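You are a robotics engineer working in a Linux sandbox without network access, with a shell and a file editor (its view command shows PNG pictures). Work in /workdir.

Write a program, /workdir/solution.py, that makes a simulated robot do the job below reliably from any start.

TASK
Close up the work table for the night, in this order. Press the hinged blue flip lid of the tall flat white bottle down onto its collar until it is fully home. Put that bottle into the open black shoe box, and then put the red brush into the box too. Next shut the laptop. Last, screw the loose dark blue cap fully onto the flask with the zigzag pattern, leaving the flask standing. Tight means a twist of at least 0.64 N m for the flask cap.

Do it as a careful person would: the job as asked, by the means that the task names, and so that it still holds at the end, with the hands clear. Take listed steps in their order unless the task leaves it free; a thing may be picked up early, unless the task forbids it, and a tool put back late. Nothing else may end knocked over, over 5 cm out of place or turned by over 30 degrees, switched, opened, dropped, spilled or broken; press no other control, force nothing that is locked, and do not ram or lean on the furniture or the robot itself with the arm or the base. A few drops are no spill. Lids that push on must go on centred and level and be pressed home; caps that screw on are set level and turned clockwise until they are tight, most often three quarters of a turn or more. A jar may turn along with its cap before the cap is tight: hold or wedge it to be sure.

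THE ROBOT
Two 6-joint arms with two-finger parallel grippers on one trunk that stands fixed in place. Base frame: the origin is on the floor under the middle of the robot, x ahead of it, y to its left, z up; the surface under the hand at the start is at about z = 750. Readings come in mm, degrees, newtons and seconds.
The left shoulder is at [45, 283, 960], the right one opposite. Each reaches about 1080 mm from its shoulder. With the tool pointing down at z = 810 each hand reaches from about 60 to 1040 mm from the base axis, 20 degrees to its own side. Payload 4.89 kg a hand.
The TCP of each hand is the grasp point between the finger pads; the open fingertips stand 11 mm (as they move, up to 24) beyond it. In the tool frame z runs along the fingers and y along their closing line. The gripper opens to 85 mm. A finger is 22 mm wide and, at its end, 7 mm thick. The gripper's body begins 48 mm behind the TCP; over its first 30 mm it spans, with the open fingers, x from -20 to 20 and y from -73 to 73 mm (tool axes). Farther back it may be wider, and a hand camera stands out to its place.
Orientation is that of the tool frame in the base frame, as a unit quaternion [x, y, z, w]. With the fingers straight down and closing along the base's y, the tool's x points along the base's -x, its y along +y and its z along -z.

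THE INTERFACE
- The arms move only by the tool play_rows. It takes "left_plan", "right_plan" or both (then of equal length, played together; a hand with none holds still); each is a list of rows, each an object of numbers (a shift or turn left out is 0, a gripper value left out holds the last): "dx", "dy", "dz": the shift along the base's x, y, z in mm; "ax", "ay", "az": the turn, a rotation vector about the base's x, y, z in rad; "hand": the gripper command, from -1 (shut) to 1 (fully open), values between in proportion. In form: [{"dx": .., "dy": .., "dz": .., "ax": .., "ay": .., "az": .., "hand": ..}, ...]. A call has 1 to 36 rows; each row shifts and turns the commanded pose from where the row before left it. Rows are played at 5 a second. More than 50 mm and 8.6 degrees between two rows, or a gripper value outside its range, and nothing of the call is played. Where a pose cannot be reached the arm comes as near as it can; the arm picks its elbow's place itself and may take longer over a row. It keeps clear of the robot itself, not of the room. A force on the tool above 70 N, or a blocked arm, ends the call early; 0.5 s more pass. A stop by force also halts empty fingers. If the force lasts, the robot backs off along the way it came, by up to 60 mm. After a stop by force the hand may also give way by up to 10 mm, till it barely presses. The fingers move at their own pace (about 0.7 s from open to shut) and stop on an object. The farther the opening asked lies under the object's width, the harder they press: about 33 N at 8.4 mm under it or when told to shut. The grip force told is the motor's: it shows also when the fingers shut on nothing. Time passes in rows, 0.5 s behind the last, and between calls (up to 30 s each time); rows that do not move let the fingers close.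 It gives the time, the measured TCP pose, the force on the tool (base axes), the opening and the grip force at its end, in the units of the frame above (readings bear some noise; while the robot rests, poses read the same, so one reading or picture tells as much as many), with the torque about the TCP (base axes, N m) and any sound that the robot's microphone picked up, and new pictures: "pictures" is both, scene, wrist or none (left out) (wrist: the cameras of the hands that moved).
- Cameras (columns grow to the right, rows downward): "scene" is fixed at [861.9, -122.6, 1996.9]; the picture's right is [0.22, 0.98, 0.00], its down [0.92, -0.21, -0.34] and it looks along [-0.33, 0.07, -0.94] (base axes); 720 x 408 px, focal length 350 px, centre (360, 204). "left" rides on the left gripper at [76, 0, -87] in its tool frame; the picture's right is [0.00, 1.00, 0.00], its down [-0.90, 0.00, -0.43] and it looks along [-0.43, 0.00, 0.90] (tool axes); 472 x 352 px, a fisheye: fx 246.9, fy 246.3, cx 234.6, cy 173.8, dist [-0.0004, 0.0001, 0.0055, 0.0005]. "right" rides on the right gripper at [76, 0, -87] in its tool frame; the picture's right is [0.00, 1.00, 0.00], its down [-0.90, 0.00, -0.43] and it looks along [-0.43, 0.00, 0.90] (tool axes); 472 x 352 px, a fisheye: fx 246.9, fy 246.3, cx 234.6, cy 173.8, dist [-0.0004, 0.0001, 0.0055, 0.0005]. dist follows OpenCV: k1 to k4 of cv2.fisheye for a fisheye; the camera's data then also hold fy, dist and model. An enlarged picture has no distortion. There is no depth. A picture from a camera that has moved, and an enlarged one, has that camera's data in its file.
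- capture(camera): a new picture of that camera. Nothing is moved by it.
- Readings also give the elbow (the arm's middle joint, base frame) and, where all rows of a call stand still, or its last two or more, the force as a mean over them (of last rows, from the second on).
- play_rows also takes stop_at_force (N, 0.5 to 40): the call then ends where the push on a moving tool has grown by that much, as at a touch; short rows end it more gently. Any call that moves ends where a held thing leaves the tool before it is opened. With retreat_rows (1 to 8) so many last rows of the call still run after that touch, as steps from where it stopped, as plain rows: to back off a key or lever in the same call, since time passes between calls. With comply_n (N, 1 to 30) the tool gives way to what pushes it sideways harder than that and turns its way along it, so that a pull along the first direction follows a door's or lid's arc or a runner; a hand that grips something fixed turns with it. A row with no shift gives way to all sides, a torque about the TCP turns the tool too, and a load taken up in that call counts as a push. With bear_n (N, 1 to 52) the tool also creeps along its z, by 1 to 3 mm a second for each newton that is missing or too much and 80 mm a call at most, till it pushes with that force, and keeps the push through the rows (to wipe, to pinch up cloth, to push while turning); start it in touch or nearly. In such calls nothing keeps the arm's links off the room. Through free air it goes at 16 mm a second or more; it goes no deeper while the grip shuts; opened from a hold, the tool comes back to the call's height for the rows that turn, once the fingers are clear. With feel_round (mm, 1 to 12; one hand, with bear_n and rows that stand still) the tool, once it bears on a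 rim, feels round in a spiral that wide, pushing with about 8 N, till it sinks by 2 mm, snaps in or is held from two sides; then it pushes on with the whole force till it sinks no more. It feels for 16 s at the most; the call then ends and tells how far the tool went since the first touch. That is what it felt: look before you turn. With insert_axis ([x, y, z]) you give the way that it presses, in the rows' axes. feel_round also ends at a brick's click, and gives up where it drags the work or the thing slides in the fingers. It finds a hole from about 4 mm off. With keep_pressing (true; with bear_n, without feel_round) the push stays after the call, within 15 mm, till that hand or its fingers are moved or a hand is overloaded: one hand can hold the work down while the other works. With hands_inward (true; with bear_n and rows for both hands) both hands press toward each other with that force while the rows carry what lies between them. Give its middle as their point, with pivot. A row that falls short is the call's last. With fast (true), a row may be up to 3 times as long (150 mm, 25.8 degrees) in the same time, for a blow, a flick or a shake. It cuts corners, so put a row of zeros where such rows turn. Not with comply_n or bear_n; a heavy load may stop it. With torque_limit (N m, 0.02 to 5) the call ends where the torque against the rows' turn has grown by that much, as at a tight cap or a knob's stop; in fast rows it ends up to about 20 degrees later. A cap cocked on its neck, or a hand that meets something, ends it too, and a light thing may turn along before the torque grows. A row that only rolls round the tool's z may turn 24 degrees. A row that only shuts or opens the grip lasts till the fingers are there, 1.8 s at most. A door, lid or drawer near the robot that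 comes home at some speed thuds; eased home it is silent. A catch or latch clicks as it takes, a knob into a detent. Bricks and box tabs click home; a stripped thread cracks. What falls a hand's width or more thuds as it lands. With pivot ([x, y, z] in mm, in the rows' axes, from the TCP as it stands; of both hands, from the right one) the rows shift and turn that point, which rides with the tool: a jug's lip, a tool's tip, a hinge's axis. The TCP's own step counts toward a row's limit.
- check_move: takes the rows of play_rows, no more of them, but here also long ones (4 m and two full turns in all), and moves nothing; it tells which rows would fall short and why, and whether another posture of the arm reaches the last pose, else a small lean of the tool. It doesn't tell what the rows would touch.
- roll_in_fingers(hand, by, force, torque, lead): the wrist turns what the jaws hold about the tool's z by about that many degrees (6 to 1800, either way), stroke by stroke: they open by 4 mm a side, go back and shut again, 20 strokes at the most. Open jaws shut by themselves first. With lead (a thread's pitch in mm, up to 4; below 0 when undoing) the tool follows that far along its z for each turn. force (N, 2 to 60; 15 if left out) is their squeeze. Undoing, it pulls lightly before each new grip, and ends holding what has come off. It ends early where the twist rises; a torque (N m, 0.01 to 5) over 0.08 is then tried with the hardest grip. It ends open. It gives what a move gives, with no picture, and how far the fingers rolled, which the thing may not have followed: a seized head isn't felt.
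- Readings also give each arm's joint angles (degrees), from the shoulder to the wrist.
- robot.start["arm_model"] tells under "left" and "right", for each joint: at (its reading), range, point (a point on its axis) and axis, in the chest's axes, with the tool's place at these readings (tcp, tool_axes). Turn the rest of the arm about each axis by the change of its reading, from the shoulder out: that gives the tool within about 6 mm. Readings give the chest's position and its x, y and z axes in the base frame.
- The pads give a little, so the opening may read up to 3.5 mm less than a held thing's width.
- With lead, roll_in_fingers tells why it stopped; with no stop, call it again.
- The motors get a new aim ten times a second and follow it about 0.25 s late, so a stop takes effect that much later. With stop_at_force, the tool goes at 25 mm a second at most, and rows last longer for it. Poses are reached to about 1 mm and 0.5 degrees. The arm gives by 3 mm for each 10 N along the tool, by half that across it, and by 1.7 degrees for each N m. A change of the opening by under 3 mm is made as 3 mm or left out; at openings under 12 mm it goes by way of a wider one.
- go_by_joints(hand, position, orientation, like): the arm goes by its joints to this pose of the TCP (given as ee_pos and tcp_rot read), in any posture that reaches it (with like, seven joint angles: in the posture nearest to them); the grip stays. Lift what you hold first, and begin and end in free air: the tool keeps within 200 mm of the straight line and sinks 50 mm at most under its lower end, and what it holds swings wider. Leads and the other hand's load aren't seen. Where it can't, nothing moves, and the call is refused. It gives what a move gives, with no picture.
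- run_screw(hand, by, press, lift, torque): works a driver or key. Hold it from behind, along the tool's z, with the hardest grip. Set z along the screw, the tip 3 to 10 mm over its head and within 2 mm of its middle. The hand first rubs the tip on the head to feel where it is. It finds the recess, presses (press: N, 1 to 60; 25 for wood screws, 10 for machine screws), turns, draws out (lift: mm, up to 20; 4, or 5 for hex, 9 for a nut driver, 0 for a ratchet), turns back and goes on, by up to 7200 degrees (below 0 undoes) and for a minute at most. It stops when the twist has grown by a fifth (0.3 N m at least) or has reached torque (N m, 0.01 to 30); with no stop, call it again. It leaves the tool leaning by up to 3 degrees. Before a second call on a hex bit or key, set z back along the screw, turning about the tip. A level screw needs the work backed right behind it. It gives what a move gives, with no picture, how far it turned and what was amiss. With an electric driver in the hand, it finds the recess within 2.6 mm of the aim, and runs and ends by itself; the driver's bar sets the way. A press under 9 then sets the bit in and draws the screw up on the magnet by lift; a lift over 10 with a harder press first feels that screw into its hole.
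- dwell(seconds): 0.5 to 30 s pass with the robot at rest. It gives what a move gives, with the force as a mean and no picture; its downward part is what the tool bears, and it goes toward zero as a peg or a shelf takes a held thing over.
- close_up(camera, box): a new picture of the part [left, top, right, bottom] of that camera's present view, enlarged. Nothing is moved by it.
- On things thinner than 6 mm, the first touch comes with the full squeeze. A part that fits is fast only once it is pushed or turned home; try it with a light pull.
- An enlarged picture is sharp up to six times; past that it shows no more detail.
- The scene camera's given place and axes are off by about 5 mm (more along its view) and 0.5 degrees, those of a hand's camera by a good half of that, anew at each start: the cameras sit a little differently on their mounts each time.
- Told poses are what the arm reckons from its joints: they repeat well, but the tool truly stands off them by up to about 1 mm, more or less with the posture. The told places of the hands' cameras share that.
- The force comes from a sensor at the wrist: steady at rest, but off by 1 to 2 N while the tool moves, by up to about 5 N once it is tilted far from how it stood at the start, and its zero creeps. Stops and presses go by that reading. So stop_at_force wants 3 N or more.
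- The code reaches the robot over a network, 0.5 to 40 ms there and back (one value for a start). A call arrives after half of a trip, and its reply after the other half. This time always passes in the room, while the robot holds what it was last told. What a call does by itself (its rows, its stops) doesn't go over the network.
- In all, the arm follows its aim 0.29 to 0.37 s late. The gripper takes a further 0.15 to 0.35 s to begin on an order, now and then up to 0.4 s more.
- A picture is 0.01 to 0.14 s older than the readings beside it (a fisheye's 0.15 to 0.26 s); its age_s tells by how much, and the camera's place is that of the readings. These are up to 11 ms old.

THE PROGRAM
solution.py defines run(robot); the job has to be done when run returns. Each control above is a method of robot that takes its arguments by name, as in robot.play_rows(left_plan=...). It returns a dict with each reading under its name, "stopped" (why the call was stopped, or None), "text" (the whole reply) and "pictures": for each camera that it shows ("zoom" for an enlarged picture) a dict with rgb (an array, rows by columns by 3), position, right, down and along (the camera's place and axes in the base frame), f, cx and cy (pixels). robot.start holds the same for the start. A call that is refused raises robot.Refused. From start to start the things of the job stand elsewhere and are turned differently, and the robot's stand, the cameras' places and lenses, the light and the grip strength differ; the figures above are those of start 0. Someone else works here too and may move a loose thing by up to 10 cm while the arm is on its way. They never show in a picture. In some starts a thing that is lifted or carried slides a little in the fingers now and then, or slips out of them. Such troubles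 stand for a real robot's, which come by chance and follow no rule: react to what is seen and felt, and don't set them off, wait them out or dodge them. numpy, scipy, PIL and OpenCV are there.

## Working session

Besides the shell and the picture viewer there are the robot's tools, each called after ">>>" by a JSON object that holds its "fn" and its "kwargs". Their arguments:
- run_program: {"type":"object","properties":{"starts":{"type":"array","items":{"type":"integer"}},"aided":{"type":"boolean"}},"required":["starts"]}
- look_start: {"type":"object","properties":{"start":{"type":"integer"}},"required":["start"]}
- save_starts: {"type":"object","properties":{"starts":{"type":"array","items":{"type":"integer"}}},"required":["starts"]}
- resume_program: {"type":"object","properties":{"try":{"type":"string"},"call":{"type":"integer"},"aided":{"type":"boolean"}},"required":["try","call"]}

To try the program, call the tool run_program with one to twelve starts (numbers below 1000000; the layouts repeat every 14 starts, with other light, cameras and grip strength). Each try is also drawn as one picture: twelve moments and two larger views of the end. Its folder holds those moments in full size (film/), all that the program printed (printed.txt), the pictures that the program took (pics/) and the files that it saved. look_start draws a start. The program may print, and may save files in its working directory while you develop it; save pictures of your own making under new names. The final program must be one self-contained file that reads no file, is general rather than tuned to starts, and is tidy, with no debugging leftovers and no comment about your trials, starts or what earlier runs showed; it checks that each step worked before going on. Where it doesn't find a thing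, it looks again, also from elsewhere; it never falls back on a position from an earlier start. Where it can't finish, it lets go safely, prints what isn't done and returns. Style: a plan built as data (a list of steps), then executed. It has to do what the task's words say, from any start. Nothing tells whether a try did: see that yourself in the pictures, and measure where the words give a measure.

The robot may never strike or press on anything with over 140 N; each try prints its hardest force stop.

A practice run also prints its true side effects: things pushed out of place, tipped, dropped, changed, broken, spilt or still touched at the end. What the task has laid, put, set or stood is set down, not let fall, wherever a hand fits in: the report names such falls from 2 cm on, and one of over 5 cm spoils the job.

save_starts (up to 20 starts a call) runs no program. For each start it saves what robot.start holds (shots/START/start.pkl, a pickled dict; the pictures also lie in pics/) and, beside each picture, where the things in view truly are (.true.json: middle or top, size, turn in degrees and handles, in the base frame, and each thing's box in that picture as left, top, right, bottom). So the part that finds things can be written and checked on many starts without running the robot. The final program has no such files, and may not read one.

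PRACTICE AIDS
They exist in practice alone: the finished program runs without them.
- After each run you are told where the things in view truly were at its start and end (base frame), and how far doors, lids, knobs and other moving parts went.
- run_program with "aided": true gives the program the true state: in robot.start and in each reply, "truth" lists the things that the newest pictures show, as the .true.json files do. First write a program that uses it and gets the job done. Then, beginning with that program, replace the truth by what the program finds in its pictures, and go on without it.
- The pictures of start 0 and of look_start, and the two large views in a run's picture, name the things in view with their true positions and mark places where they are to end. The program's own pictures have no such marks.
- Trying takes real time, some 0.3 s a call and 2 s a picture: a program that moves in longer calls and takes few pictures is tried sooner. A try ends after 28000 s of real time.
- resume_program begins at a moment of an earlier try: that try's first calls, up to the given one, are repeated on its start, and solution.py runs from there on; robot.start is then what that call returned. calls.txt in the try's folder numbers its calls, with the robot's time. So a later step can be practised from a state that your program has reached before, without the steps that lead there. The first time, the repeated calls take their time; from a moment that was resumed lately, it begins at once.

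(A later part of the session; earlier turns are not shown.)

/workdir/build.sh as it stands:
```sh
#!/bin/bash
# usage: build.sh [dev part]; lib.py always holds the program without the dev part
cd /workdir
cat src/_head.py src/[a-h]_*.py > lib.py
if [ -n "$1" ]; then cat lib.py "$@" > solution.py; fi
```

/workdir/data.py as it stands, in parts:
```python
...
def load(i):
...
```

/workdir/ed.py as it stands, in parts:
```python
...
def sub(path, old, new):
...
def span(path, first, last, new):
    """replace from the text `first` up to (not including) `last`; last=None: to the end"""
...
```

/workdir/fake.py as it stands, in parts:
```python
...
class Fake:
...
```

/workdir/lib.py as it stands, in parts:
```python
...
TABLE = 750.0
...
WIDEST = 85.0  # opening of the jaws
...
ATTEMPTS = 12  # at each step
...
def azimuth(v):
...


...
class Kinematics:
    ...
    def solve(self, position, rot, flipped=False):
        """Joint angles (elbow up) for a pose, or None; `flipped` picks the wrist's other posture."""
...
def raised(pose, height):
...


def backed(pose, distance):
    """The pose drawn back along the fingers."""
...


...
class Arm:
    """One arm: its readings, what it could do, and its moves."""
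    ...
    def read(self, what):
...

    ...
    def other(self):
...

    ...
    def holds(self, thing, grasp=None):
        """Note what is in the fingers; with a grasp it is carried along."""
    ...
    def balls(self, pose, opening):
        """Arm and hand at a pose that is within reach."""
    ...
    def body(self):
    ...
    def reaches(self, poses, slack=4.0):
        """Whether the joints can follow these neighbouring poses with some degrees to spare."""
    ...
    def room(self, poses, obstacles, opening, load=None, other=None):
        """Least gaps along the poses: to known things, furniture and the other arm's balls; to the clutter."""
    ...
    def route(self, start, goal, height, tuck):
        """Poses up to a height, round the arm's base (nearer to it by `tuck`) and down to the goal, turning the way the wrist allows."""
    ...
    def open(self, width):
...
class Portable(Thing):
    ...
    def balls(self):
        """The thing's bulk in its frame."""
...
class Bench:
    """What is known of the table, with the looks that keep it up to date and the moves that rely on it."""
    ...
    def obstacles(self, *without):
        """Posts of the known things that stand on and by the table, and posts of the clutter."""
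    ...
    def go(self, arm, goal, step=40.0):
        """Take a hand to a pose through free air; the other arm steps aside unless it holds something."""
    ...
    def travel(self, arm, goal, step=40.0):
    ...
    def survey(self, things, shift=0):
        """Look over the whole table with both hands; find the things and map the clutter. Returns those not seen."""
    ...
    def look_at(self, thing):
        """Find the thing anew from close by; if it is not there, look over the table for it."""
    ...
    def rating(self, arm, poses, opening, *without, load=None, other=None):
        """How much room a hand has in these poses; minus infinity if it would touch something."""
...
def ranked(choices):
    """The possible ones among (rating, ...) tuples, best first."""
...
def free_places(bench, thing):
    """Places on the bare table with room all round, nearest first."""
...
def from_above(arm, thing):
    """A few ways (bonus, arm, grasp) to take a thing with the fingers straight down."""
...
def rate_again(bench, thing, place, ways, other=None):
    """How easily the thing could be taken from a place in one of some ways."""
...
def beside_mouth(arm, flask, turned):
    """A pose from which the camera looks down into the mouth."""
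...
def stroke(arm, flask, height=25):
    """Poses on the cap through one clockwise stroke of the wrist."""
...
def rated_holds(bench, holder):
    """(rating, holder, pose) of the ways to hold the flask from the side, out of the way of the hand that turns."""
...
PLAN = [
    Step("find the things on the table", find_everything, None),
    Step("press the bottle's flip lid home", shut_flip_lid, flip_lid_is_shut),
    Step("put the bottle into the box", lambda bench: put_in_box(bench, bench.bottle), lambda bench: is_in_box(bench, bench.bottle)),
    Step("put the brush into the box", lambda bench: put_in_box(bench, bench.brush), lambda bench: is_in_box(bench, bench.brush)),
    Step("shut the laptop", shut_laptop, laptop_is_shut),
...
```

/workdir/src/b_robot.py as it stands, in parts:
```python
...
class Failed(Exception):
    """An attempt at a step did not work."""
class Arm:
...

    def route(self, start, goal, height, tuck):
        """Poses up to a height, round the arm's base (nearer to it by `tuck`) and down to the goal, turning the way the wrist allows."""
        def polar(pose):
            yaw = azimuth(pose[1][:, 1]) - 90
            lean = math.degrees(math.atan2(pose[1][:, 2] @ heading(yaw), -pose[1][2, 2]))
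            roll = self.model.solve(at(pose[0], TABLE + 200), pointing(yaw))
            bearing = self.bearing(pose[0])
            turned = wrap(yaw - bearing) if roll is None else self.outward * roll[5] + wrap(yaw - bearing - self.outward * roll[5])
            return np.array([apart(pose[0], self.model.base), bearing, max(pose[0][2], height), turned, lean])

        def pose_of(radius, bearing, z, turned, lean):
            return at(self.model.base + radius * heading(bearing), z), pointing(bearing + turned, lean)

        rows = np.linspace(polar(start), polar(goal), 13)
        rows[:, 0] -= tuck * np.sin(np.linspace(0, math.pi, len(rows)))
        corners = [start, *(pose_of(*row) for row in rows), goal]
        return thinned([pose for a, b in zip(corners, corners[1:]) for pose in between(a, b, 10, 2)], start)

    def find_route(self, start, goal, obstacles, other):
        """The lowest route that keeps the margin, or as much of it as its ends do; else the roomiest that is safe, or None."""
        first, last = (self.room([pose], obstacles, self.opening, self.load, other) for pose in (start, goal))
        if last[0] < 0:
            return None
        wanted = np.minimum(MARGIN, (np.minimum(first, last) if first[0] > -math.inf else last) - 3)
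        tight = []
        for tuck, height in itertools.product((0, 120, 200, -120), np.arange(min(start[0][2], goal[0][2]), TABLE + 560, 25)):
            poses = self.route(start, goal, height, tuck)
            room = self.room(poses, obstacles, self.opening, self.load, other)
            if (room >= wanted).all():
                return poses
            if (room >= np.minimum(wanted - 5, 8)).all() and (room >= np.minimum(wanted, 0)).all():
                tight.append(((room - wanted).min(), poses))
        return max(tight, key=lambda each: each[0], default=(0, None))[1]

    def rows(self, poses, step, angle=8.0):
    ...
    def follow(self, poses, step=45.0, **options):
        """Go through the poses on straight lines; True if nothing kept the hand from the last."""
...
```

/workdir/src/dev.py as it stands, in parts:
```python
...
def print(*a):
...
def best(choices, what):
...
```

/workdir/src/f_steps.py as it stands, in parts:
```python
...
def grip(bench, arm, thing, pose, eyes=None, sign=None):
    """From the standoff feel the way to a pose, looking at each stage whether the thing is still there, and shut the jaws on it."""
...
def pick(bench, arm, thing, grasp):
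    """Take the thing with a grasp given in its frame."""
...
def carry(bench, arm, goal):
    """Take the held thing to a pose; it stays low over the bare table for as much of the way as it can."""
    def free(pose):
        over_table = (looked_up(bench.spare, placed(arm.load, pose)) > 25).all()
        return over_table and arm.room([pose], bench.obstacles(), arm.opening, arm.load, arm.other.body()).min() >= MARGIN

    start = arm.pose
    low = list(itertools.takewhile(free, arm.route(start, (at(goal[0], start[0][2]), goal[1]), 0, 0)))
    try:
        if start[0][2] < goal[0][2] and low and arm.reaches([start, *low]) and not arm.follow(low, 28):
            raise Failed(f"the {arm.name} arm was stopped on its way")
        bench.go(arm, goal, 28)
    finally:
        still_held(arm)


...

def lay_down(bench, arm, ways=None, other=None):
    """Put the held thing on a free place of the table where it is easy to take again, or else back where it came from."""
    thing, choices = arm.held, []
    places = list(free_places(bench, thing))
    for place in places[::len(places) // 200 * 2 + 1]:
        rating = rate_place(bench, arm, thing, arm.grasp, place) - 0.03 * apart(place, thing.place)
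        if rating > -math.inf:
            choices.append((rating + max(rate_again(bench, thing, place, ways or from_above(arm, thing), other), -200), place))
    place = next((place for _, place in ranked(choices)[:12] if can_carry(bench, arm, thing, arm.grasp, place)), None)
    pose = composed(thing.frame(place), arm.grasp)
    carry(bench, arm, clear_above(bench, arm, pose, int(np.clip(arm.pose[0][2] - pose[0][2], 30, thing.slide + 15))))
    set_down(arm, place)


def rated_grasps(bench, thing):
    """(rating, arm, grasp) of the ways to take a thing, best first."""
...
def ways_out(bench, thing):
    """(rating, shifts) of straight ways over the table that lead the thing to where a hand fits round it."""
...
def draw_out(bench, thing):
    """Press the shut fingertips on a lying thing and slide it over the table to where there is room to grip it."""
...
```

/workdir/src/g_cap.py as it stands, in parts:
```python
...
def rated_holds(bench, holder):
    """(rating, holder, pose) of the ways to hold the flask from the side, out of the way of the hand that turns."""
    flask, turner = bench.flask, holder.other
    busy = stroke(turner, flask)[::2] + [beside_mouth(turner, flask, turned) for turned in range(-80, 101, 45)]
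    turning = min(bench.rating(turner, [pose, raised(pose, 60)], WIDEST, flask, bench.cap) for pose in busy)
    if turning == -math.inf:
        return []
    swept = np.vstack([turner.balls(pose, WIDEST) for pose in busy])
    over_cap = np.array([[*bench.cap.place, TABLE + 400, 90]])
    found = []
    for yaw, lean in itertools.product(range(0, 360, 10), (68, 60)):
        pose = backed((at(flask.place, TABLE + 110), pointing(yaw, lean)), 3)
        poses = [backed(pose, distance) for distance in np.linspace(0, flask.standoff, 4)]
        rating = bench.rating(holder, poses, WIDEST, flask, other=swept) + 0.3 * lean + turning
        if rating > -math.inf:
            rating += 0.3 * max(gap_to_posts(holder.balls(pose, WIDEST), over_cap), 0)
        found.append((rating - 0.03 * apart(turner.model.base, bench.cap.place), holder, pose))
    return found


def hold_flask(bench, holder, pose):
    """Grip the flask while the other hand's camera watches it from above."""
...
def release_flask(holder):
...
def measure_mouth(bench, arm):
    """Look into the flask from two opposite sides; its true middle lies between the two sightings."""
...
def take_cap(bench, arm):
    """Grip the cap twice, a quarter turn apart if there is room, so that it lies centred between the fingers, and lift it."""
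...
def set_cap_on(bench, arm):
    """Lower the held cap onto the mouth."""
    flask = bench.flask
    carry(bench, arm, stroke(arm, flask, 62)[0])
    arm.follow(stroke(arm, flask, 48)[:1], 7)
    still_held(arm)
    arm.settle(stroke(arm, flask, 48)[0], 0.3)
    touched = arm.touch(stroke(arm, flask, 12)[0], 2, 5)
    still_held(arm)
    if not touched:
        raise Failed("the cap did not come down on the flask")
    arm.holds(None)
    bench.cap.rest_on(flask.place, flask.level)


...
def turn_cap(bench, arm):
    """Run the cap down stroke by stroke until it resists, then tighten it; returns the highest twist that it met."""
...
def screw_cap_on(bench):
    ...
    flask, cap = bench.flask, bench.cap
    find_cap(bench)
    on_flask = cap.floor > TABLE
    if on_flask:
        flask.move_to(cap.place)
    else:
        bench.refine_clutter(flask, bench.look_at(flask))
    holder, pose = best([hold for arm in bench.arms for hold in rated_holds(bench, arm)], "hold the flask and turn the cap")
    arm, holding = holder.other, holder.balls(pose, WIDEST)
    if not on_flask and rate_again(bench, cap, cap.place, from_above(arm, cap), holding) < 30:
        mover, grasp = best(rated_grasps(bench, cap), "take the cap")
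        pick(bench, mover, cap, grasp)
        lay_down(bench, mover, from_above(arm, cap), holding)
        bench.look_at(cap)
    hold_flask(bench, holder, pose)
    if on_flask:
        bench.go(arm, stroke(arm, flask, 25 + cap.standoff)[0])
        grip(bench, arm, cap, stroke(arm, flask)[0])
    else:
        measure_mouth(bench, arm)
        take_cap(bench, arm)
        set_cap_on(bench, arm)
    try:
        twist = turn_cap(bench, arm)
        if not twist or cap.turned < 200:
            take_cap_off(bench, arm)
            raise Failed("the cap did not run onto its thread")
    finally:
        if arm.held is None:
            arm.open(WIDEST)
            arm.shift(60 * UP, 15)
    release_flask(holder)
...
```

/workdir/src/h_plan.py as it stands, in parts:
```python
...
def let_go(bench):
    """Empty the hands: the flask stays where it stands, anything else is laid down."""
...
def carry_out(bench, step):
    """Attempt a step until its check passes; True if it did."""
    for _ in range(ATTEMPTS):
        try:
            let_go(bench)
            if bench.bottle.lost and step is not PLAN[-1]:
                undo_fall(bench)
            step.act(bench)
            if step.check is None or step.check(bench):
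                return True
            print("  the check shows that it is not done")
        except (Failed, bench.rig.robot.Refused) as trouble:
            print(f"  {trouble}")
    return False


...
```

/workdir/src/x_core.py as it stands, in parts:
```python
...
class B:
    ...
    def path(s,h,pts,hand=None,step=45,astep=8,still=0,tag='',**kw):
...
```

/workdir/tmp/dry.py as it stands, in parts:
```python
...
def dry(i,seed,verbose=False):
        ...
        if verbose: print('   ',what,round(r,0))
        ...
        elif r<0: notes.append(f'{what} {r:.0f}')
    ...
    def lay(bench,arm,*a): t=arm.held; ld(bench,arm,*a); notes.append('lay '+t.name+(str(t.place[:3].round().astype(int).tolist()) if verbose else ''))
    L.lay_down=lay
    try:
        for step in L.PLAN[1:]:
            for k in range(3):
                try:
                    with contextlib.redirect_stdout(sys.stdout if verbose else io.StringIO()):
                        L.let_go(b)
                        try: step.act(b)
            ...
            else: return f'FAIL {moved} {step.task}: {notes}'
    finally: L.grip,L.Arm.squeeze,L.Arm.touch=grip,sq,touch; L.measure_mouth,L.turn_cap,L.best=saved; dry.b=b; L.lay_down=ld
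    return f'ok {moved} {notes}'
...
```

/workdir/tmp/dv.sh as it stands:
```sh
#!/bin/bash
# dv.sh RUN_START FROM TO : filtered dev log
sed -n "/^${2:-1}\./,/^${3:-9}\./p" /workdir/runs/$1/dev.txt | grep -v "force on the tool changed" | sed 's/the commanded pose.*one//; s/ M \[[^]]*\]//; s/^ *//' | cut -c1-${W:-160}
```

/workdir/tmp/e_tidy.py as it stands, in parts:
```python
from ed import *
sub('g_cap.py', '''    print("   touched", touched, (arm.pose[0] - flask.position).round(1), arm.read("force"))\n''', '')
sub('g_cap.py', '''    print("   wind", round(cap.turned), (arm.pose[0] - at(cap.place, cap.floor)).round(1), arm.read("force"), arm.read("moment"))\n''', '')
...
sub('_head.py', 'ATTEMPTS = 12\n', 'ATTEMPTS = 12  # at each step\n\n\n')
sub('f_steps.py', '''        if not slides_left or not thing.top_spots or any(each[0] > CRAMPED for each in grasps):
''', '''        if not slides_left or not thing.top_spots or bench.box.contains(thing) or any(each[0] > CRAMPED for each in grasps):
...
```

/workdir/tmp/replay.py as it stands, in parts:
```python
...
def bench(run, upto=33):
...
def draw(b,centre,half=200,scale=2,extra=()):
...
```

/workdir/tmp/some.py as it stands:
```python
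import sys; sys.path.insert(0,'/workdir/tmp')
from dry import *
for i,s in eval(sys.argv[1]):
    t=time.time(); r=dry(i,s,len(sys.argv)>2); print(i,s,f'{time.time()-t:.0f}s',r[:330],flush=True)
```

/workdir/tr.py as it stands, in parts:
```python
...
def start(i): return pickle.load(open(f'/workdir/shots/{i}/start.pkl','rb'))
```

```bash
cd /workdir; cat > tmp/t75.py <<'EOF'
import sys; sys.path.insert(0,'/workdir/tmp')
from dry import *
import functools; print=functools.partial(print,file=sys.stderr)
class Stop(Exception): pass
def spy(bench):
    b=bench; holds=L.ranked(h for arm in b.arms for h in L.rated_holds(b,arm))
    print('flask',b.flask.place,'cap',b.cap.place,'rack',b.rack.foot,[(round(r),a.name,round(L.azimuth(p[1][:,2]))) for r,a,p in holds[:12]],{a.name for _,a,_ in holds})
    for arm in b.arms:
        busy=L.stroke(arm,b.flask)[::2]+[L.beside_mouth(arm,b.flask,t) for t in range(-80,101,45)]
        print('  turner',arm.name,[b.rating(arm,[p,L.raised(p,60)],85,b.flask,b.cap).round(0) if b.rating(arm,[p,L.raised(p,60)],85,b.flask,b.cap)>-1e9 else arm.room([p,L.raised(p,60)],b.obstacles(b.flask,b.cap),85,None,arm.other.parked).round(0).tolist() for p in busy])
    if holds:
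        _,holder,pose=holds[0]; holding=holder.balls(pose,85); arm=holder.other
        R=[(L.rate_again(b,b.cap,p,L.from_above(arm,b.cap),holding),p) for p in list(L.free_places(b,b.cap))]
        print('  places',len(R),[(round(r),np.round(p).tolist()) for r,p in L.ranked(R)[:5]],len(L.ranked(R)))
    raise Stop
L.PLAN[5]=L.PLAN[5]._replace(act=spy)
for i,s in eval(sys.argv[1]):
    try: dry(i,s)
    except Stop: pass
EOF
python3 tmp/t75.py '[(9,1002),(12,1002),(9,1003),(0,0),(11,0)]' 2>&1 | sed 's/np.float64(\([^)]*\))/\1/g'
```

```text
flask [ 370.9 -420.2] cap [ 450.5 -298.4] rack [ 519.1 -648.9  750. ] [(116, 'left', -90), (116, 'left', -80), (115, 'left', -100), (113, 'left', -110), (112, 'left', -130), (112, 'left', -140), (108, 'left', -90), (107, 'left', -120), (106, 'left', -80), (106, 'left', -100), (106, 'left', -130), (105, 'left', -110)] {'left'}
  turner left [[-inf, -inf], [-inf, -inf], [-inf, -inf], [-inf, -inf], [-inf, -inf], [-inf, -inf], [-inf, -inf], [-inf, -inf], [-inf, -inf], [-inf, -inf], [-inf, -inf]]
  turner right [59.0, 59.0, 59.0, 59.0, 59.0, 59.0, 60.0, 60.0, 60.0, 60.0, 60.0]
  places 74 [(27, [470.0, -500.0])] 1
flask [ 463.5 -464.1] cap [ 455.7 -349.6] rack [ 524.  -694.6  750. ] [(114, 'left', -60), (114, 'left', -70), (113, 'left', -80), (105, 'left', -70), (105, 'left', -60), (105, 'left', -100), (105, 'left', -80), (104, 'left', -90), (104, 'left', -110), (102, 'left', -120), (95, 'left', -50), (63, 'left', -130)] {'left'}
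  turner left [[-inf, -inf], [-inf, -inf], [-inf, -inf], [-inf, -inf], [-inf, -inf], [-inf, -inf], [-inf, -inf], [-inf, -inf], [-inf, -inf], [-inf, -inf], [-inf, -inf]]
  turner right [60.0, 60.0, 60.0, 60.0, 60.0, 60.0, 60.0, 60.0, 60.0, 60.0, 60.0]
  places 70 [(44, [410.0, -560.0])] 1
flask [ 460.9 -488.9] cap [ 450.5 -298.4] rack [ 519.1 -648.9  750. ] [] set()
  turner left [[-inf, -inf], [-inf, -inf], [-inf, -inf], [-inf, -inf], [-inf, -inf], [-inf, -inf], [-inf, -inf], [-inf, -inf], [-inf, -inf], [-inf, -inf], [-inf, -inf]]
  turner right [57.0, 60.0, 59.0, 60.0, 60.0, 60.0, [-23.0, 45.0], [-8.0, 45.0], 59.0, 60.0, 60.0]
flask [ 523.4 -466.2] cap [ 500.2 -349.2] rack [ 570.5 -702.9  750. ] [(112, 'left', -60), (112, 'left', -70), (112, 'left', -50), (107, 'left', -80), (103, 'left', -70), (103, 'left', -80), (103, 'left', -60), (102, 'left', -50), (102, 'left', -90), (102, 'left', -100), (101, 'left', -110), (49, 'left', -120)] {'left'}
  turner left [[-inf, -inf], [-inf, -inf], [-inf, -inf], [-inf, -inf], [-inf, -inf], [-inf, -inf], [-inf, -inf], [-inf, -inf], [-inf, -inf], [-inf, -inf], [-inf, -inf]]
  turner right [60.0, 60.0, 60.0, 60.0, 60.0, 60.0, 60.0, 60.0, 60.0, 60.0, 60.0]
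  places 141 [(56, [440.0, -560.0]), (55, [590.0, 100.0]), (54, [560.0, 130.0]), (54, [590.0, 130.0]), (53, [560.0, 160.0])] 9
flask [ 466.5 -488.8] cap [ 499.8 -400.2] rack [ 572.8 -752.5  750. ] [(113, 'left', -60), (112, 'left', -70), (112, 'left', -80), (112, 'left', -90), (110, 'left', -100), (104, 'left', -60), (104, 'left', -100), (103, 'left', -70), (102, 'left', -90), (102, 'left', -80), (101, 'left', -110), (100, 'left', -120)] {'left'}
  turner left [[-inf, -inf], [-inf, -inf], [-inf, -inf], [-inf, -inf], [-inf, -inf], [-inf, -inf], [-inf, -inf], [-inf, -inf], [-inf, -inf], [-inf, -inf], [-inf, -inf]]
  turner right [60.0, 60.0, 60.0, 60.0, 60.0, 60.0, 60.0, 60.0, 60.0, 60.0, 60.0]
  places 111 [(59, [590.0, -50.0]), (59, [590.0, -80.0]), (58, [590.0, -20.0]), (58, [620.0, -50.0]), (57, [560.0, -110.0])] 15
```

```bash
cd /workdir; cat > tmp/e.py <<'EOF'
from ed import *
sub('f_steps.py', "def lay_down(bench, arm, ways=None, other=None):", "def lay_down(bench, arm, ways=None):")
sub('f_steps.py', "ways or from_above(arm, thing), other), -200)", "ways or from_above(arm, thing)), -200)")
sub('g_cap.py', '''    flask, turner = bench.flask, holder.other
    bench.go(turner, beside_mouth(turner, flask, -80))
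    holder.open(WIDEST)
    bench.travel(holder, backed(pose, flask.standoff))
    grip(bench, holder, flask, pose, turner, bench.cap''', '''    flask = bench.flask
    holder.open(WIDEST)
    bench.travel(holder, backed(pose, flask.standoff))
    grip(bench, holder, flask, pose, holder.other, bench.cap''')
span('g_cap.py', "    arm, holding = holder.other, holder.balls(pose, WIDEST)", "        twist = turn_cap(bench, arm)", '''    arm, ways = holder.other, from_above(holder.other, cap)
    if not on_flask and rate_again(bench, cap, cap.place, ways) < 30:
        mover, grasp = best(rated_grasps(bench, cap), "take the cap")
        pick(bench, mover, cap, grasp)
        lay_down(bench, mover, ways)
        bench.look_at(cap)
    bench.go(arm, beside_mouth(arm, flask, -80))
    hold_flask(bench, holder, pose)
    if on_flask:
        bench.go(arm, stroke(arm, flask, 25 + cap.standoff)[0])
        grip(bench, arm, cap, stroke(arm, flask)[0])
    else:
        measure_mouth(bench, arm)
        if rate_again(bench, cap, cap.place, ways, holder.body()) < 30:  # the holding arm makes way while the cap is fetched
            release_flask(holder)
        take_cap(bench, arm)
        set_cap_on(bench, arm)
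    try:
        if holder.held is None:
            hold_flask(bench, holder, pose)
''')
sub('/workdir/tmp/dry.py', "    L.lay_down=lay\n", """    L.lay_down=lay
    rf=L.release_flask
    def rel(h):
        if b.cap.floor==750: notes.append('make way')
        rf(h)
    L.release_flask=rel
""")
sub('/workdir/tmp/dry.py', "L.lay_down=ld", "L.lay_down=ld; L.release_flask=rf")
EOF
python3 -c "import sys; sys.path.insert(0,'.'); exec(open('tmp/e.py').read())"; ./build.sh; (python3 tmp/some.py '[(9,1002),(12,1002),(0,0),(11,0)]' > tmp/a.txt & python3 tmp/some.py '[(1,1000),(3,1000),(8,1000),(13,1000)]' > tmp/b.txt; wait); cat tmp/a.txt tmp/b.txt; ./build.sh src/dev.py
```

```text
9 1002 29s ok [[449, 326, 101], [343, -106, 207], [371, -420]] ['lay brush', 'make way']
12 1002 14s ok [[434, 225, 1], [363, -165, 271], [463, -464]] ['lay brush', 'make way']
0 0 11s ok  ['take the brush -7', 'lay brush', 'make way']
11 0 7s ok  ['lay cap', 'make way']
1 1000 18s ok [[429, 230, 54], [440, -64, 151], [481, -455]] ['lay brush', 'make way']
3 1000 21s ok [[545, 329, 63], [513, -105, 245], [474, -458]] ['lay brush', 'make way']
8 1000 21s ok [[595, 305, 65], [387, -2, 43], [443, -444]] ['take the brush -6', 'lay brush', 'make way']
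13 1000 17s ok [[589, 243, 82], [411, 148, 105], [446, -463]] ['slide brush', 'make way']
```

>>> {"fn": "run_program", "kwargs": {"starts": [112,123], "aided": true}}

```text
start 112: the program ran to its end; ended at 673 s after 363 calls; force stops 0; side effects: none; picture: runs/054_start112/film.png
truly, at the start (base frame, mm): cream cleaner flip lid middle [360.0, 52.0, 974.0], turned to 110.0 degrees (shut 0.0, open 150.0); cream cleaner middle [385.0, 35.0, 853.0], turned 56.0 degrees; shoe box middle [456.0, 375.0, 808.0], turned -173.0 degrees; red sole brush middle [726.0, 9.0, 770.0], turned 79.0 degrees; laptop lid middle [777.0, 268.0, 866.0], turned to 111.0 degrees (shut 0.0, open 111.0); zigzag-patterned flask middle [522.0, -465.0, 850.0], turned 49.0 degrees; foam cleaner pump middle [696.0, 77.0, 908.0], slid to -0.0 (shut 0.0, open 13.0); pump collar middle [700.0, 79.0, 823.0], turned -60.0 degrees; flask cap middle [500.0, -350.0, 761.0], turned 90.0 degrees; narrow detail brush middle [732.0, -327.0, 755.0], turned 107.0 degrees; stiff nylon shoe brush middle [725.0, -408.0, 768.0], turned 99.0 degrees; steel bowl middle [737.0, -143.0, 798.0], turned 90.0 degrees
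truly, at the end (base frame, mm): cream cleaner flip lid middle [357.0, 363.0, 964.0], turned to -0.0 degrees (shut 0.0, open 150.0); cream cleaner middle [357.0, 363.0, 857.0], turned -83.0 degrees; shoe box middle [456.0, 375.0, 808.0], turned -173.0 degrees; red sole brush middle [489.0, 377.0, 774.0], turned -84.0 degrees; laptop lid middle [923.0, 228.0, 771.0], turned to -0.0 degrees (shut 0.0, open 111.0); zigzag-patterned flask middle [522.0, -464.0, 850.0], turned 39.0 degrees; flask cap middle [522.0, -464.0, 962.0], turned -55.0 degrees
truly, parts that move: cream cleaner flip lid turns from 0 (shut) to 150 (open) degrees: 110 at the start, -0 to 110 on the way, -0 at the end; laptop lid turns from 0 (shut) to 111 (open) degrees: 111 at the start, -0 to 111 on the way, -0 at the end; foam cleaner pump slides from 0 (shut) to 13 (open) mm: -0 at the start, -0 to -0 on the way, -0 at the end; laptop esc key slides from 0 (shut) to 2 (open) mm: -0 at the start, -0 to -0 on the way, -0 at the end; laptop f one key slides from 0 (shut) to 2 (open) mm: -0 at the start, -0 to -0 on the way, -0 at the end; laptop f two key slides from 0 (shut) to 2 (open) mm: -0 at the start, -0 to -0 on the way, -0 at the end; laptop grave key slides from 0 (shut) to 2 (open) mm: -0 at the start, -0 to -0 on the way, -0 at the end; laptop f three key slides from 0 (shut) to 2 (open) mm: -0 at the start, -0 to -0 on the way, -0 at the end
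1. find the things on the table
2. press the bottle's flip lid home
  the flip lid was pressed down to -0.1 mm from home
3. put the bottle into the box
4. put the brush into the box
5. shut the laptop
  the laptop's lid was pressed down to +2.0 mm from shut
6. screw the cap onto the flask
  the cap met a twist of 0.92 N m after 359 degrees
7. take the hands clear
Done.

start 123: the program ran to its end; ended at 663 s after 365 calls; force stops 0; side effects: none; picture: runs/054_start123/film.png
truly, at the start (base frame, mm): cream cleaner flip lid middle [481.0, -114.0, 974.0], turned to 110.0 degrees (shut 0.0, open 150.0); cream cleaner middle [463.0, -139.0, 853.0], turned -36.0 degrees; shoe box middle [497.0, 350.0, 808.0], turned -56.0 degrees; red sole brush middle [618.0, 124.0, 770.0], turned 97.0 degrees; laptop lid middle [777.0, 218.0, 866.0], turned to 111.0 degrees (shut 0.0, open 111.0); zigzag-patterned flask middle [467.0, -489.0, 850.0], turned -102.0 degrees; foam cleaner pump middle [696.0, 27.0, 908.0], slid to -0.0 (shut 0.0, open 13.0); pump collar middle [700.0, 29.0, 823.0], turned -60.0 degrees; steel bowl middle [737.0, -193.0, 798.0], turned 90.0 degrees; narrow detail brush middle [732.0, -377.0, 755.0], turned 107.0 degrees; flask cap middle [500.0, -400.0, 761.0], turned 90.0 degrees; stiff nylon shoe brush middle [725.0, -458.0, 768.0], turned 99.0 degrees; foam cleaner bottle middle [700.0, 29.0, 812.0], turned -60.0 degrees; horsehair shoe brush middle [721.0, -526.0, 772.0], turned 99.0 degrees
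truly, at the end (base frame, mm): cream cleaner flip lid middle [552.0, 267.0, 964.0], turned to -0.0 degrees (shut 0.0, open 150.0); cream cleaner middle [552.0, 267.0, 857.0], turned 34.0 degrees; shoe box middle [497.0, 350.0, 808.0], turned -56.0 degrees; red sole brush middle [470.0, 390.0, 774.0], turned 34.0 degrees; laptop lid middle [923.0, 178.0, 771.0], turned to -0.0 degrees (shut 0.0, open 111.0); zigzag-patterned flask middle [466.0, -487.0, 850.0], turned -109.0 degrees; flask cap middle [466.0, -487.0, 962.0], turned -25.0 degrees
truly, parts that move: cream cleaner flip lid turns from 0 (shut) to 150 (open) degrees: 110 at the start, -0 to 110 on the way, -0 at the end; laptop lid turns from 0 (shut) to 111 (open) degrees: 111 at the start, -0 to 111 on the way, -0 at the end; foam cleaner pump slides from 0 (shut) to 13 (open) mm: -0 at the start, -0 to -0 on the way, -0 at the end; laptop one key slides from 0 (shut) to 2 (open) mm: -0 at the start, -0 to -0 on the way, -0 at the end; laptop grave key slides from 0 (shut) to 2 (open) mm: -0 at the start, -0 to -0 on the way, -0 at the end; laptop two key slides from 0 (shut) to 2 (open) mm: -0 at the start, -0 to -0 on the way, -0 at the end; laptop four key slides from 0 (shut) to 2 (open) mm: -0 at the start, -0 to -0 on the way, -0 at the end; laptop five key slides from 0 (shut) to 2 (open) mm: -0 at the start, -0 to -0 on the way, -0 at the end
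1. find the things on the table
2. press the bottle's flip lid home
  the flip lid was pressed down to +0.4 mm from home
3. put the bottle into the box
4. put the brush into the box
5. shut the laptop
  the laptop's lid was pressed down to +1.1 mm from shut
6. screw the cap onto the flask
  the cap met a twist of 0.76 N m after 356 degrees
7. take the hands clear
Done.
```

```bash
cd /workdir; for s in 112 123; do W=130 tmp/dv.sh 054_start$s 4 7 | grep -v "hold \|torque\|box 3v\|laptop"; done
```

```text
4. put the brush into the box
[find 144] brush 3v True q0.89 [727.   8. 168.] err [ 1.3 -1.  -1. ]
[best] take the brush: 32 of 24/24 ['left'] [-22]
[pick] brush left [84.  0. 36.] z [-0.37  0.   -0.93]
[find 176] brush 3v True q0.87 [621.  40. 123.] err [ 1.2 -1.3 -0.1]
[pick] brush left [65.  0. 36.] z [ 0.  0. -1.]
[find 218] brush 3v True q0.81 [490. 376.   6.] err [ 0.9 -1.4 -0.4]
6. screw the cap onto the flask
[find 257] cap 3v True q0.81 [ 500. -350.] err [ 0.4 -0.1]
[find 266] flask 3v True q0.93 [ 522. -465.] err [0.5 0.3]
[best] take the cap: 99 of 26/60 [] [0]
[truth 335] flask cap [522.0, -465.0, 966.0] -> [522.0, -465.0, 963.0] yaw -56.0->84.0 tilt 0
[truth 340] flask cap [523.0, -465.0, 963.0] -> [522.0, -465.0, 962.0] yaw 84.0->-35.0 tilt 0
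[truth 346] zigzag-patterned flask [522.0, -465.0, 850.0] -> [522.0, -464.0, 850.0] yaw 49.0->42.0 tilt 0
[truth 346] flask cap [522.0, -465.0, 962.0] -> [522.0, -465.0, 962.0] yaw -36.0->-50.0 tilt 0
[truth 348] zigzag-patterned flask [522.0, -464.0, 850.0] -> [522.0, -464.0, 850.0] yaw 42.0->39.0 tilt 0
[truth 348] flask cap [522.0, -465.0, 962.0] -> [522.0, -464.0, 962.0] yaw -50.0->-55.0 tilt 0
the cap met a twist of 0.92 N m after 359 degrees
[find 362] cap 3v True q0.86 [ 522. -464.] err [ 0.3 -0.5]
7. take the hands clear
4. put the brush into the box
[find 145] brush 3v True q0.91 [617. 124. 187.] err [-1.2  0.1 -0.2]
[pick] brush left [45.  0. 36.] z [ 0.  0. -1.]
[find 186] brush 3v True q0.88 [469. 389. 124.] err [-1.2 -1.1 -0.3]
6. screw the cap onto the flask
[find 224] cap 3v True q0.85 [ 499. -400.] err [-0.6 -0. ]
[find 233] flask 3v True q0.91 [ 467. -489.] err [0.  0.1]
[best] take the cap: 50 of 3/3 ['right'] [0]
[pick] cap right [ 0.  0. 22.] z [ 0.  0. -1.]
[find 264] cap 3v True q0.85 [ 470. -350.] err [-0.4  0.3]
[best] take the cap: 100 of 43/60 [] [0]
[truth 337] flask cap [467.0, -489.0, 966.0] -> [468.0, -489.0, 963.0] yaw -29.0->111.0 tilt 0
[truth 342] flask cap [468.0, -489.0, 963.0] -> [467.0, -489.0, 962.0] yaw 111.0->-9.0 tilt 0
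[truth 348] flask cap [467.0, -489.0, 962.0] -> [467.0, -489.0, 962.0] yaw -10.0->-17.0 tilt 0
[truth 350] zigzag-patterned flask [467.0, -489.0, 850.0] -> [467.0, -488.0, 850.0] yaw -104.0->-110.0 tilt 0
[truth 350] flask cap [467.0, -489.0, 962.0] -> [467.0, -488.0, 962.0] yaw -17.0->-26.0 tilt 0
the cap met a twist of 0.76 N m after 356 degrees
[find 364] cap 3v True q0.85 [ 466. -488.] err [-0.4 -0.6]
7. take the hands clear
```

```bash
cd /workdir; (python3 tmp/dry.py 'range(0,7)' '[0,*range(1006,1014)]' > tmp/a.txt & python3 tmp/dry.py 'range(7,14)' '[0,*range(1006,1014)]' > tmp/b.txt; wait); cat tmp/a.txt tmp/b.txt | wc -l; cat tmp/a.txt tmp/b.txt | grep "FAIL\|'!\|check\|survey\|views\|lay bottle" | cut -c1-200
```

```text
Still running in the background as job /tmp/bash_jobs.1000/4ecc2ffd6a1c (pid 11805).
```

```bash
cat /tmp/bash_jobs.1000/4ecc2ffd6a1c/stdout
```

```text
126
4 1008 24s ok [[491, 299, 79], [412, -90, 223], [368, -171]] ['lay bottle', 'take the brush -4', 'lay brush']
4 1012 6s FAIL [[520, 396, 46], [513, -217, 49], [414, -178]] put the bottle into the box: ['!the right arm has no free way', '!the right arm has no free way', '!the right arm has no free way']
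6 1013 9s FAIL [[420, 415, 54], [374, -152, 51], [443, -257]] put the bottle into the box: ['!the right arm has no free way', 'lay bottle', '!the right arm has no free way', 'lay bottle', '!the right 
10 1008 19s ok [[465, 312, 130], [439, -220, 273], [396, -104]] ['lay bottle', 'lay brush']
12 1008 39s FAIL [[445, 211, 87], [373, -45, 131], [470, -97]] put the brush into the box: ['slide brush', 'slide brush', 'take the brush -inf', '!there is no room to take the brush', 'slide brush', '
9 1012 23s FAIL [[492, 383, 74], [392, -139, 150], [475, -489]] screw the cap onto the flask: ['lay brush', 'hold the flask and turn the cap -inf', '!there is no room to hold the flask and turn the ca
12 1013 39s FAIL [[507, 198, 71], [383, -214, 188], [488, -209]] put the brush into the box: ['slide brush', 'slide brush', 'take the brush -inf', '!there is no room to take the brush', 'slide brush',
```

```bash
cd /workdir; cat > tmp/t74.py <<'EOF'
import sys; sys.path.insert(0,'/workdir/tmp')
from dry import *
import functools,traceback; print=functools.partial(print,file=sys.stderr)
fr=L.Arm.find_route; said=[]
def spy(self,st,goal,obstacles,other):
    r=fr(self,st,goal,obstacles,other); stack=[f.name for f in traceback.extract_stack()][-5:-1]
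    if r is None and not said and 'can_carry' not in stack:
        said.append(1)
        print(' ',stack,'from',st[0],st[1][:,2],'to',goal[0],goal[1][:,2],[self.room([p],obstacles,self.opening,self.load,other) for p in (st,goal)],'joints',self.model.solve(*st),self.model.solve(*goal))
        for tuck in (0,120):
            print('  ',tuck,[(int(h),int(self.reaches(P)),*self.room(P,obstacles,self.opening,self.load,other).round().tolist()) for h in np.arange(min(st[0][2],goal[0][2]),1310,75) for P in [self.route(st,goal,h,tuck)]])
    return r
L.Arm.find_route=spy
for i,s in eval(sys.argv[1]):
    said.clear(); print(i,s,dry(i,s)[:60])
EOF
python3 tmp/t74.py '[(4,1012),(6,1013)]'; python3 -c "
import pickle
for i in (12,): print(pickle.load(open(f'tmp/map{i}.pkl','rb'))['places'][2])"
```

```text
[680.00589693   7.22089678 169.82130596]  ['views_of', 'go', 'park', 'travel'] from [512.1 263.6 966.3] [-0.5  0.5 -0.7] to [ 307.7 -694.9 1190. ] [ 0.  0. -1.] [array([45., 45.]), array([45., 45.])] joints [34.9 47.6 55.8 92.9 46.  75. ] [-69.2 -19.3  98.9  79.6  90.  -49.2]
   0 [(966, 1, -52.0, 44.0), (1041, 1, -52.0, 45.0), (1116, 1, -52.0, 45.0), (1191, 0, -inf, -inf), (1266, 0, -inf, -inf)]
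   120 [(966, 1, -46.0, 45.0), (1041, 1, -46.0, 45.0), (1116, 1, -45.0, 45.0), (1191, 0, -inf, -inf), (1266, 0, -inf, -inf)]
4 1012 FAIL [[520, 396, 46], [513, -217, 49], [414, -178]] put the 
  ['put_in_box', 'carry', 'go', 'travel'] from [409.3 160.8 908. ] [-0.7 -0.3 -0.7] to [ 366.1  330.8 1066. ] [-0.6  0.4 -0.7] [array([39.3, 45. ]), array([31.4, 45. ])] joints [42.6 55.5 42.3 54.5 76.3 14.1] [45.9 42.3 51.1 85.2 45.6 78.4]
   0 [(908, 1, -23.0, 45.0), (983, 1, -23.0, 45.0), (1058, 0, -inf, -inf), (1133, 0, -inf, -inf), (1208, 0, -inf, -inf), (1283, 0, -inf, -inf)]
   120 [(908, 1, -19.0, 45.0), (983, 1, -11.0, 45.0), (1058, 0, -inf, -inf), (1133, 0, -inf, -inf), (1208, 0, -inf, -inf), (1283, 0, -inf, -inf)]
6 1013 FAIL [[420, 415, 54], [374, -152, 51], [443, -257]] put the 
```

```bash
cd /workdir; cat > tmp/e.py <<'EOF'
from ed import *
sub('b_robot.py', '''    def route(self, start, goal, height, tuck):
        """Poses up to a height, round the arm's base (nearer to it by `tuck`) and down to the goal, turning the way the wrist allows."""
''', '''    def route(self, start, goal, height, tuck=0, reach=math.inf):
        """Poses up to a height, round the arm's base (nearer to it by `tuck`, and within `reach`) and down to the goal."""
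''')
sub('b_robot.py', '''        rows[:, 0] -= tuck * np.sin(np.linspace(0, math.pi, len(rows)))
        corners = [start, *(pose_of(*row) for row in rows), goal]
''', '''        rows[:, 0] -= tuck * np.sin(np.linspace(0, math.pi, len(rows)))
        rows[1:-1, 0] = np.minimum(rows[1:-1, 0], reach)
        corners = [start, *(pose for pose in itertools.starmap(pose_of, rows) if reach == math.inf or self.reaches([pose])), goal]
''')
sub('b_robot.py', '''        tight = []
        for tuck, height in itertools.product((0, 120, 200, -120), np.arange(min(start[0][2], goal[0][2]), TABLE + 560, 25)):
            poses = self.route(start, goal, height, tuck)
''', '''        shapes, tight = ((0,), (120,), (200,), (-120,), (0, 580), (0, 440)), []
        for shape, height in itertools.product(shapes, np.arange(min(start[0][2], goal[0][2]), TABLE + 560, 25)):
            poses = self.route(start, goal, height, *shape)
''')
sub('f_steps.py', "start[0][2]), goal[1]), 0, 0)))", "start[0][2]), goal[1]), 0)))")
sub('f_steps.py', '''        if start[0][2] < goal[0][2] and low and arm.reaches([start, *low]) and not arm.follow(low, 28):
            raise Failed(f"the {arm.name} arm was stopped on its way")
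''', '''        if start[0][2] < goal[0][2] and low and arm.reaches([start, *low]):
            if arm.find_route(low[-1], goal, bench.obstacles(), arm.other.body()) and not arm.follow(low, 28):
                raise Failed(f"the {arm.name} arm was stopped on its way")
''')
EOF
python3 -c "import sys; sys.path.insert(0,'.'); exec(open('tmp/e.py').read())"; ./build.sh; (python3 tmp/some.py '[(4,1012),(6,1013),(4,1008)]' > tmp/a.txt & python3 tmp/some.py '[(12,1008)]' v > tmp/b.txt; wait); cat tmp/a.txt; head -12 tmp/b.txt; cat > tmp/t76.py <<'EOF'
import sys; sys.path.insert(0,'/workdir/tmp')
from dry import *
class Stop(Exception): pass
ims=[]
def spy(b):
    ims.append(draw(b,(640,20),220,1)); print(b.brush.place,[(round(r),s[-1].round()) for r,s in L.ranked(L.ways_out(b,b.brush))[:4]],file=sys.stderr)
    L.draw_out(b,b.brush); ims.append(draw(b,(640,20),220,1)); raise Stop
L.PLAN[3]=L.PLAN[3]._replace(act=spy)
for i,s in [(12,1008),(12,1013),(12,1000)]:
    try: dry(i,s)
    except Stop: pass
cv2.imwrite('tmp/o.png',np.vstack([np.hstack(ims[::2]),np.hstack(ims[1::2])])[::1,::1])
EOF
python3 tmp/t76.py
```

```text
4 1012 9s FAIL [[520, 396, 46], [513, -217, 49], [414, -178]] put the bottle into the box: ['!the right arm has no free way', '!the right arm has no free way', '!the right arm has no free way']
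6 1013 15s ok [[420, 415, 54], [374, -152, 51], [443, -257]] ['take the brush -5', 'lay brush']
4 1008 29s ok [[491, 299, 79], [412, -90, 223], [368, -171]] ['lay bottle', 'take the brush -4', 'lay brush']
    reach the flip lid 65.0
    slide the brush out 38.0
    slide the brush out 34.0
    take the brush -inf
    slide the brush out 46.0
    slide the brush out 34.0
    take the brush -inf
    slide the brush out 44.0
    slide the brush out 36.0
    take the brush -inf
12 1008 43s FAIL [[445, 211, 87], [373, -45, 131], [470, -97]] put the brush into the box: ['slide brush', 'slide brush', 'take the brush -inf', '!there is no room to take the brush', 'slide brush', 'slide brush', 'take the brush -inf', '!there is no room to take the brush', 'slide brush', 'slide brush', 'take the brush -inf', '!there is no[680.    7.2 169.8] [(-6, array([ 10., -17.,   0.])), (-8, array([  7., -19.,   0.])), (-8, array([ 13., -15.,   0.])), (-10, array([  3., -20.,   0.]))]
[680.    7.2 169.8] [(-6, array([ 10., -17.,   0.])), (-8, array([  7., -19.,   0.])), (-8, array([ 13., -15.,   0.])), (-10, array([  3., -20.,   0.]))]
[680.    7.2 169.8] [(-6, array([ 10., -17.,   0.])), (-8, array([  7., -19.,   0.])), (-8, array([ 13., -15.,   0.])), (-10, array([  3., -20.,   0.]))]
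```

View /workdir/tmp/o.png

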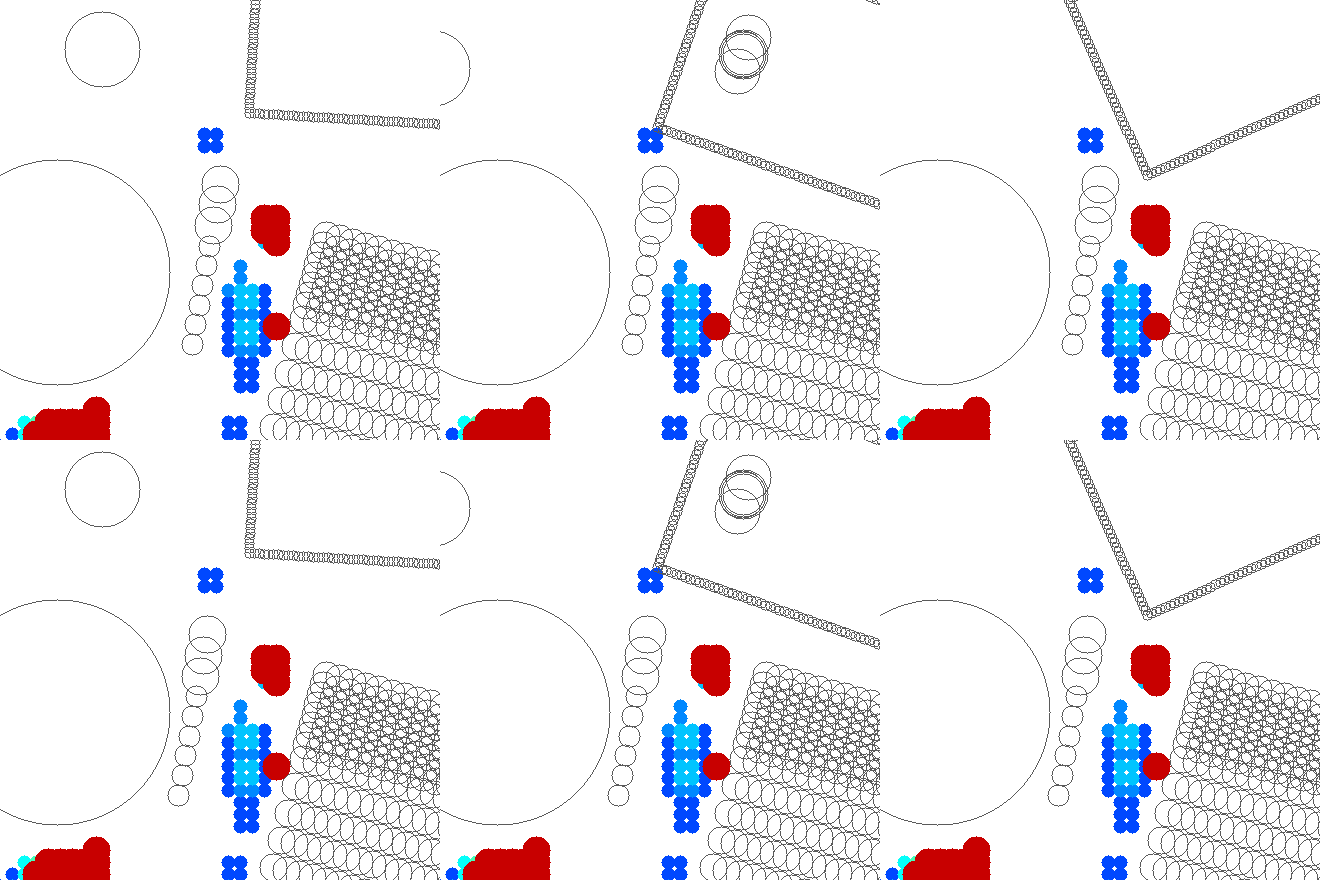

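```bash
cd /workdir; cat > tmp/t77.py <<'EOF'
import sys; sys.path.insert(0,'/workdir/tmp')
from dry import *
dry(4,1012); b=dry.b; a=b.arms[1]; ob=b.obstacles(); other=a.other.body(); print(b.rack.foot,b.bottle.place,a.other.pose[0])
for shape,h in (((0,580),1116),((0,440),1116),((0,440),1190)):
    P=a.route(a.pose,a.parking,h,*shape); print(shape,h,a.reaches(P))
    print([(*p[0].round().astype(int).tolist(),r) for p in P for r in [a.room([p],ob,a.opening,None,other).min().round().item()] if r<20])
EOF
python3 tmp/t77.py
```

```text
[ 519.6 -658.3  750. ] [449.8 324.7  45.6   0. ] [ 307.7  695.1 1190. ]
(0, 580) 1116 True
[(631, -406, 1155, 2.0), (621, -444, 1158, -32.0), (606, -478, 1160, -52.0), (586, -508, 1163, -52.0), (566, -538, 1165, -52.0), (540, -566, 1168, -31.0), (514, -593, 1171, -41.0), (484, -617, 1174, -50.0), (451, -640, 1177, -47.0), (418, -658, 1180, -10.0)]
(0, 440) 1116 True
[(499, -397, 1154, 13.0), (499, -435, 1157, 10.0), (496, -473, 1161, 18.0), (490, -511, 1164, 13.0), (480, -547, 1168, -24.0), (468, -584, 1172, -50.0), (452, -618, 1175, -50.0), (431, -648, 1178, -29.0), (399, -665, 1182, 11.0)]
(0, 440) 1190 True
[(499, -397, 1190, 13.0), (499, -435, 1190, 10.0), (496, -473, 1190, 18.0), (490, -511, 1190, 13.0), (480, -547, 1190, -24.0), (468, -584, 1190, -50.0), (452, -618, 1190, -50.0), (431, -648, 1190, -29.0), (399, -665, 1190, 11.0)]
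```

```bash
cd /workdir; cat > tmp/e.py <<'EOF'
from ed import *
sub('b_robot.py', "(0, 580), (0, 440))", "(0, 560), (0, 370))")
sub('h_plan.py', '''    for _ in range(ATTEMPTS):
        try:
            let_go(bench)
''', '''    for attempt in range(ATTEMPTS):
        try:
            let_go(bench)
            if attempt % 4 == 3 and bench.overview:  # the map of the clutter may be at fault
                bench.survey([], 4 * attempt)
''')
EOF
python3 -c "import sys; sys.path.insert(0,'.'); exec(open('tmp/e.py').read())"; ./build.sh; (python3 tmp/some.py '[(4,1012),(6,1013),(1,1001)]' > tmp/a.txt & python3 tmp/some.py '[(8,1004),(13,1002)]' > tmp/b.txt; wait); cat tmp/a.txt tmp/b.txt
```

```text
4 1012 9s FAIL [[520, 396, 46], [513, -217, 49], [414, -178]] put the bottle into the box: ['!the right arm has no free way', '!the right arm has no free way', '!the right arm has no free way']
6 1013 16s ok [[420, 415, 54], [374, -152, 51], [443, -257]] ['take the brush -5', 'lay brush']
1 1001 37s ok [[565, 398, 75], [406, -181, 257], [503, -129]] ['lay brush']
8 1004 36s ok [[438, 184, 151], [382, -220, 247], [482, -175]] ['take the brush -7', 'lay brush']
13 1002 20s ok [[476, 345, 103], [535, 113, 255], [459, -469]] ['lay brush', 'make way']
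```

```bash
cd /workdir; sed -i 's/(((0,580),1116),((0,440),1116),((0,440),1190))/(((0,370),1116),((0,370),1190),((0,370),1290))/' tmp/t77.py; python3 tmp/t77.py; python3 - <<'EOF'
import sys; sys.path.insert(0,'/workdir/tmp')
from replay import *
b=L.Bench(fake.Fake(tr.start(4),L.Kinematics)); a=b.arms[1]; print(a.model.base,a.parking[0])
EOF
```

```text
[ 519.6 -658.3  750. ] [449.8 324.7  45.6   0. ] [ 307.7  695.1 1190. ]
(0, 370) 1116 True
[(415, -522, 1167, -6.0), (403, -558, 1172, -21.0), (387, -591, 1176, -8.0)]
(0, 370) 1190 True
[(415, -522, 1190, -6.0), (403, -558, 1190, -21.0), (387, -591, 1190, -8.0)]
(0, 370) 1290 True
[(415, -522, 1290, -6.0), (403, -558, 1290, -21.0), (387, -591, 1290, -8.0)]
[  60.1 -419.9  959.8] [ 307.7 -694.9 1190. ]
```

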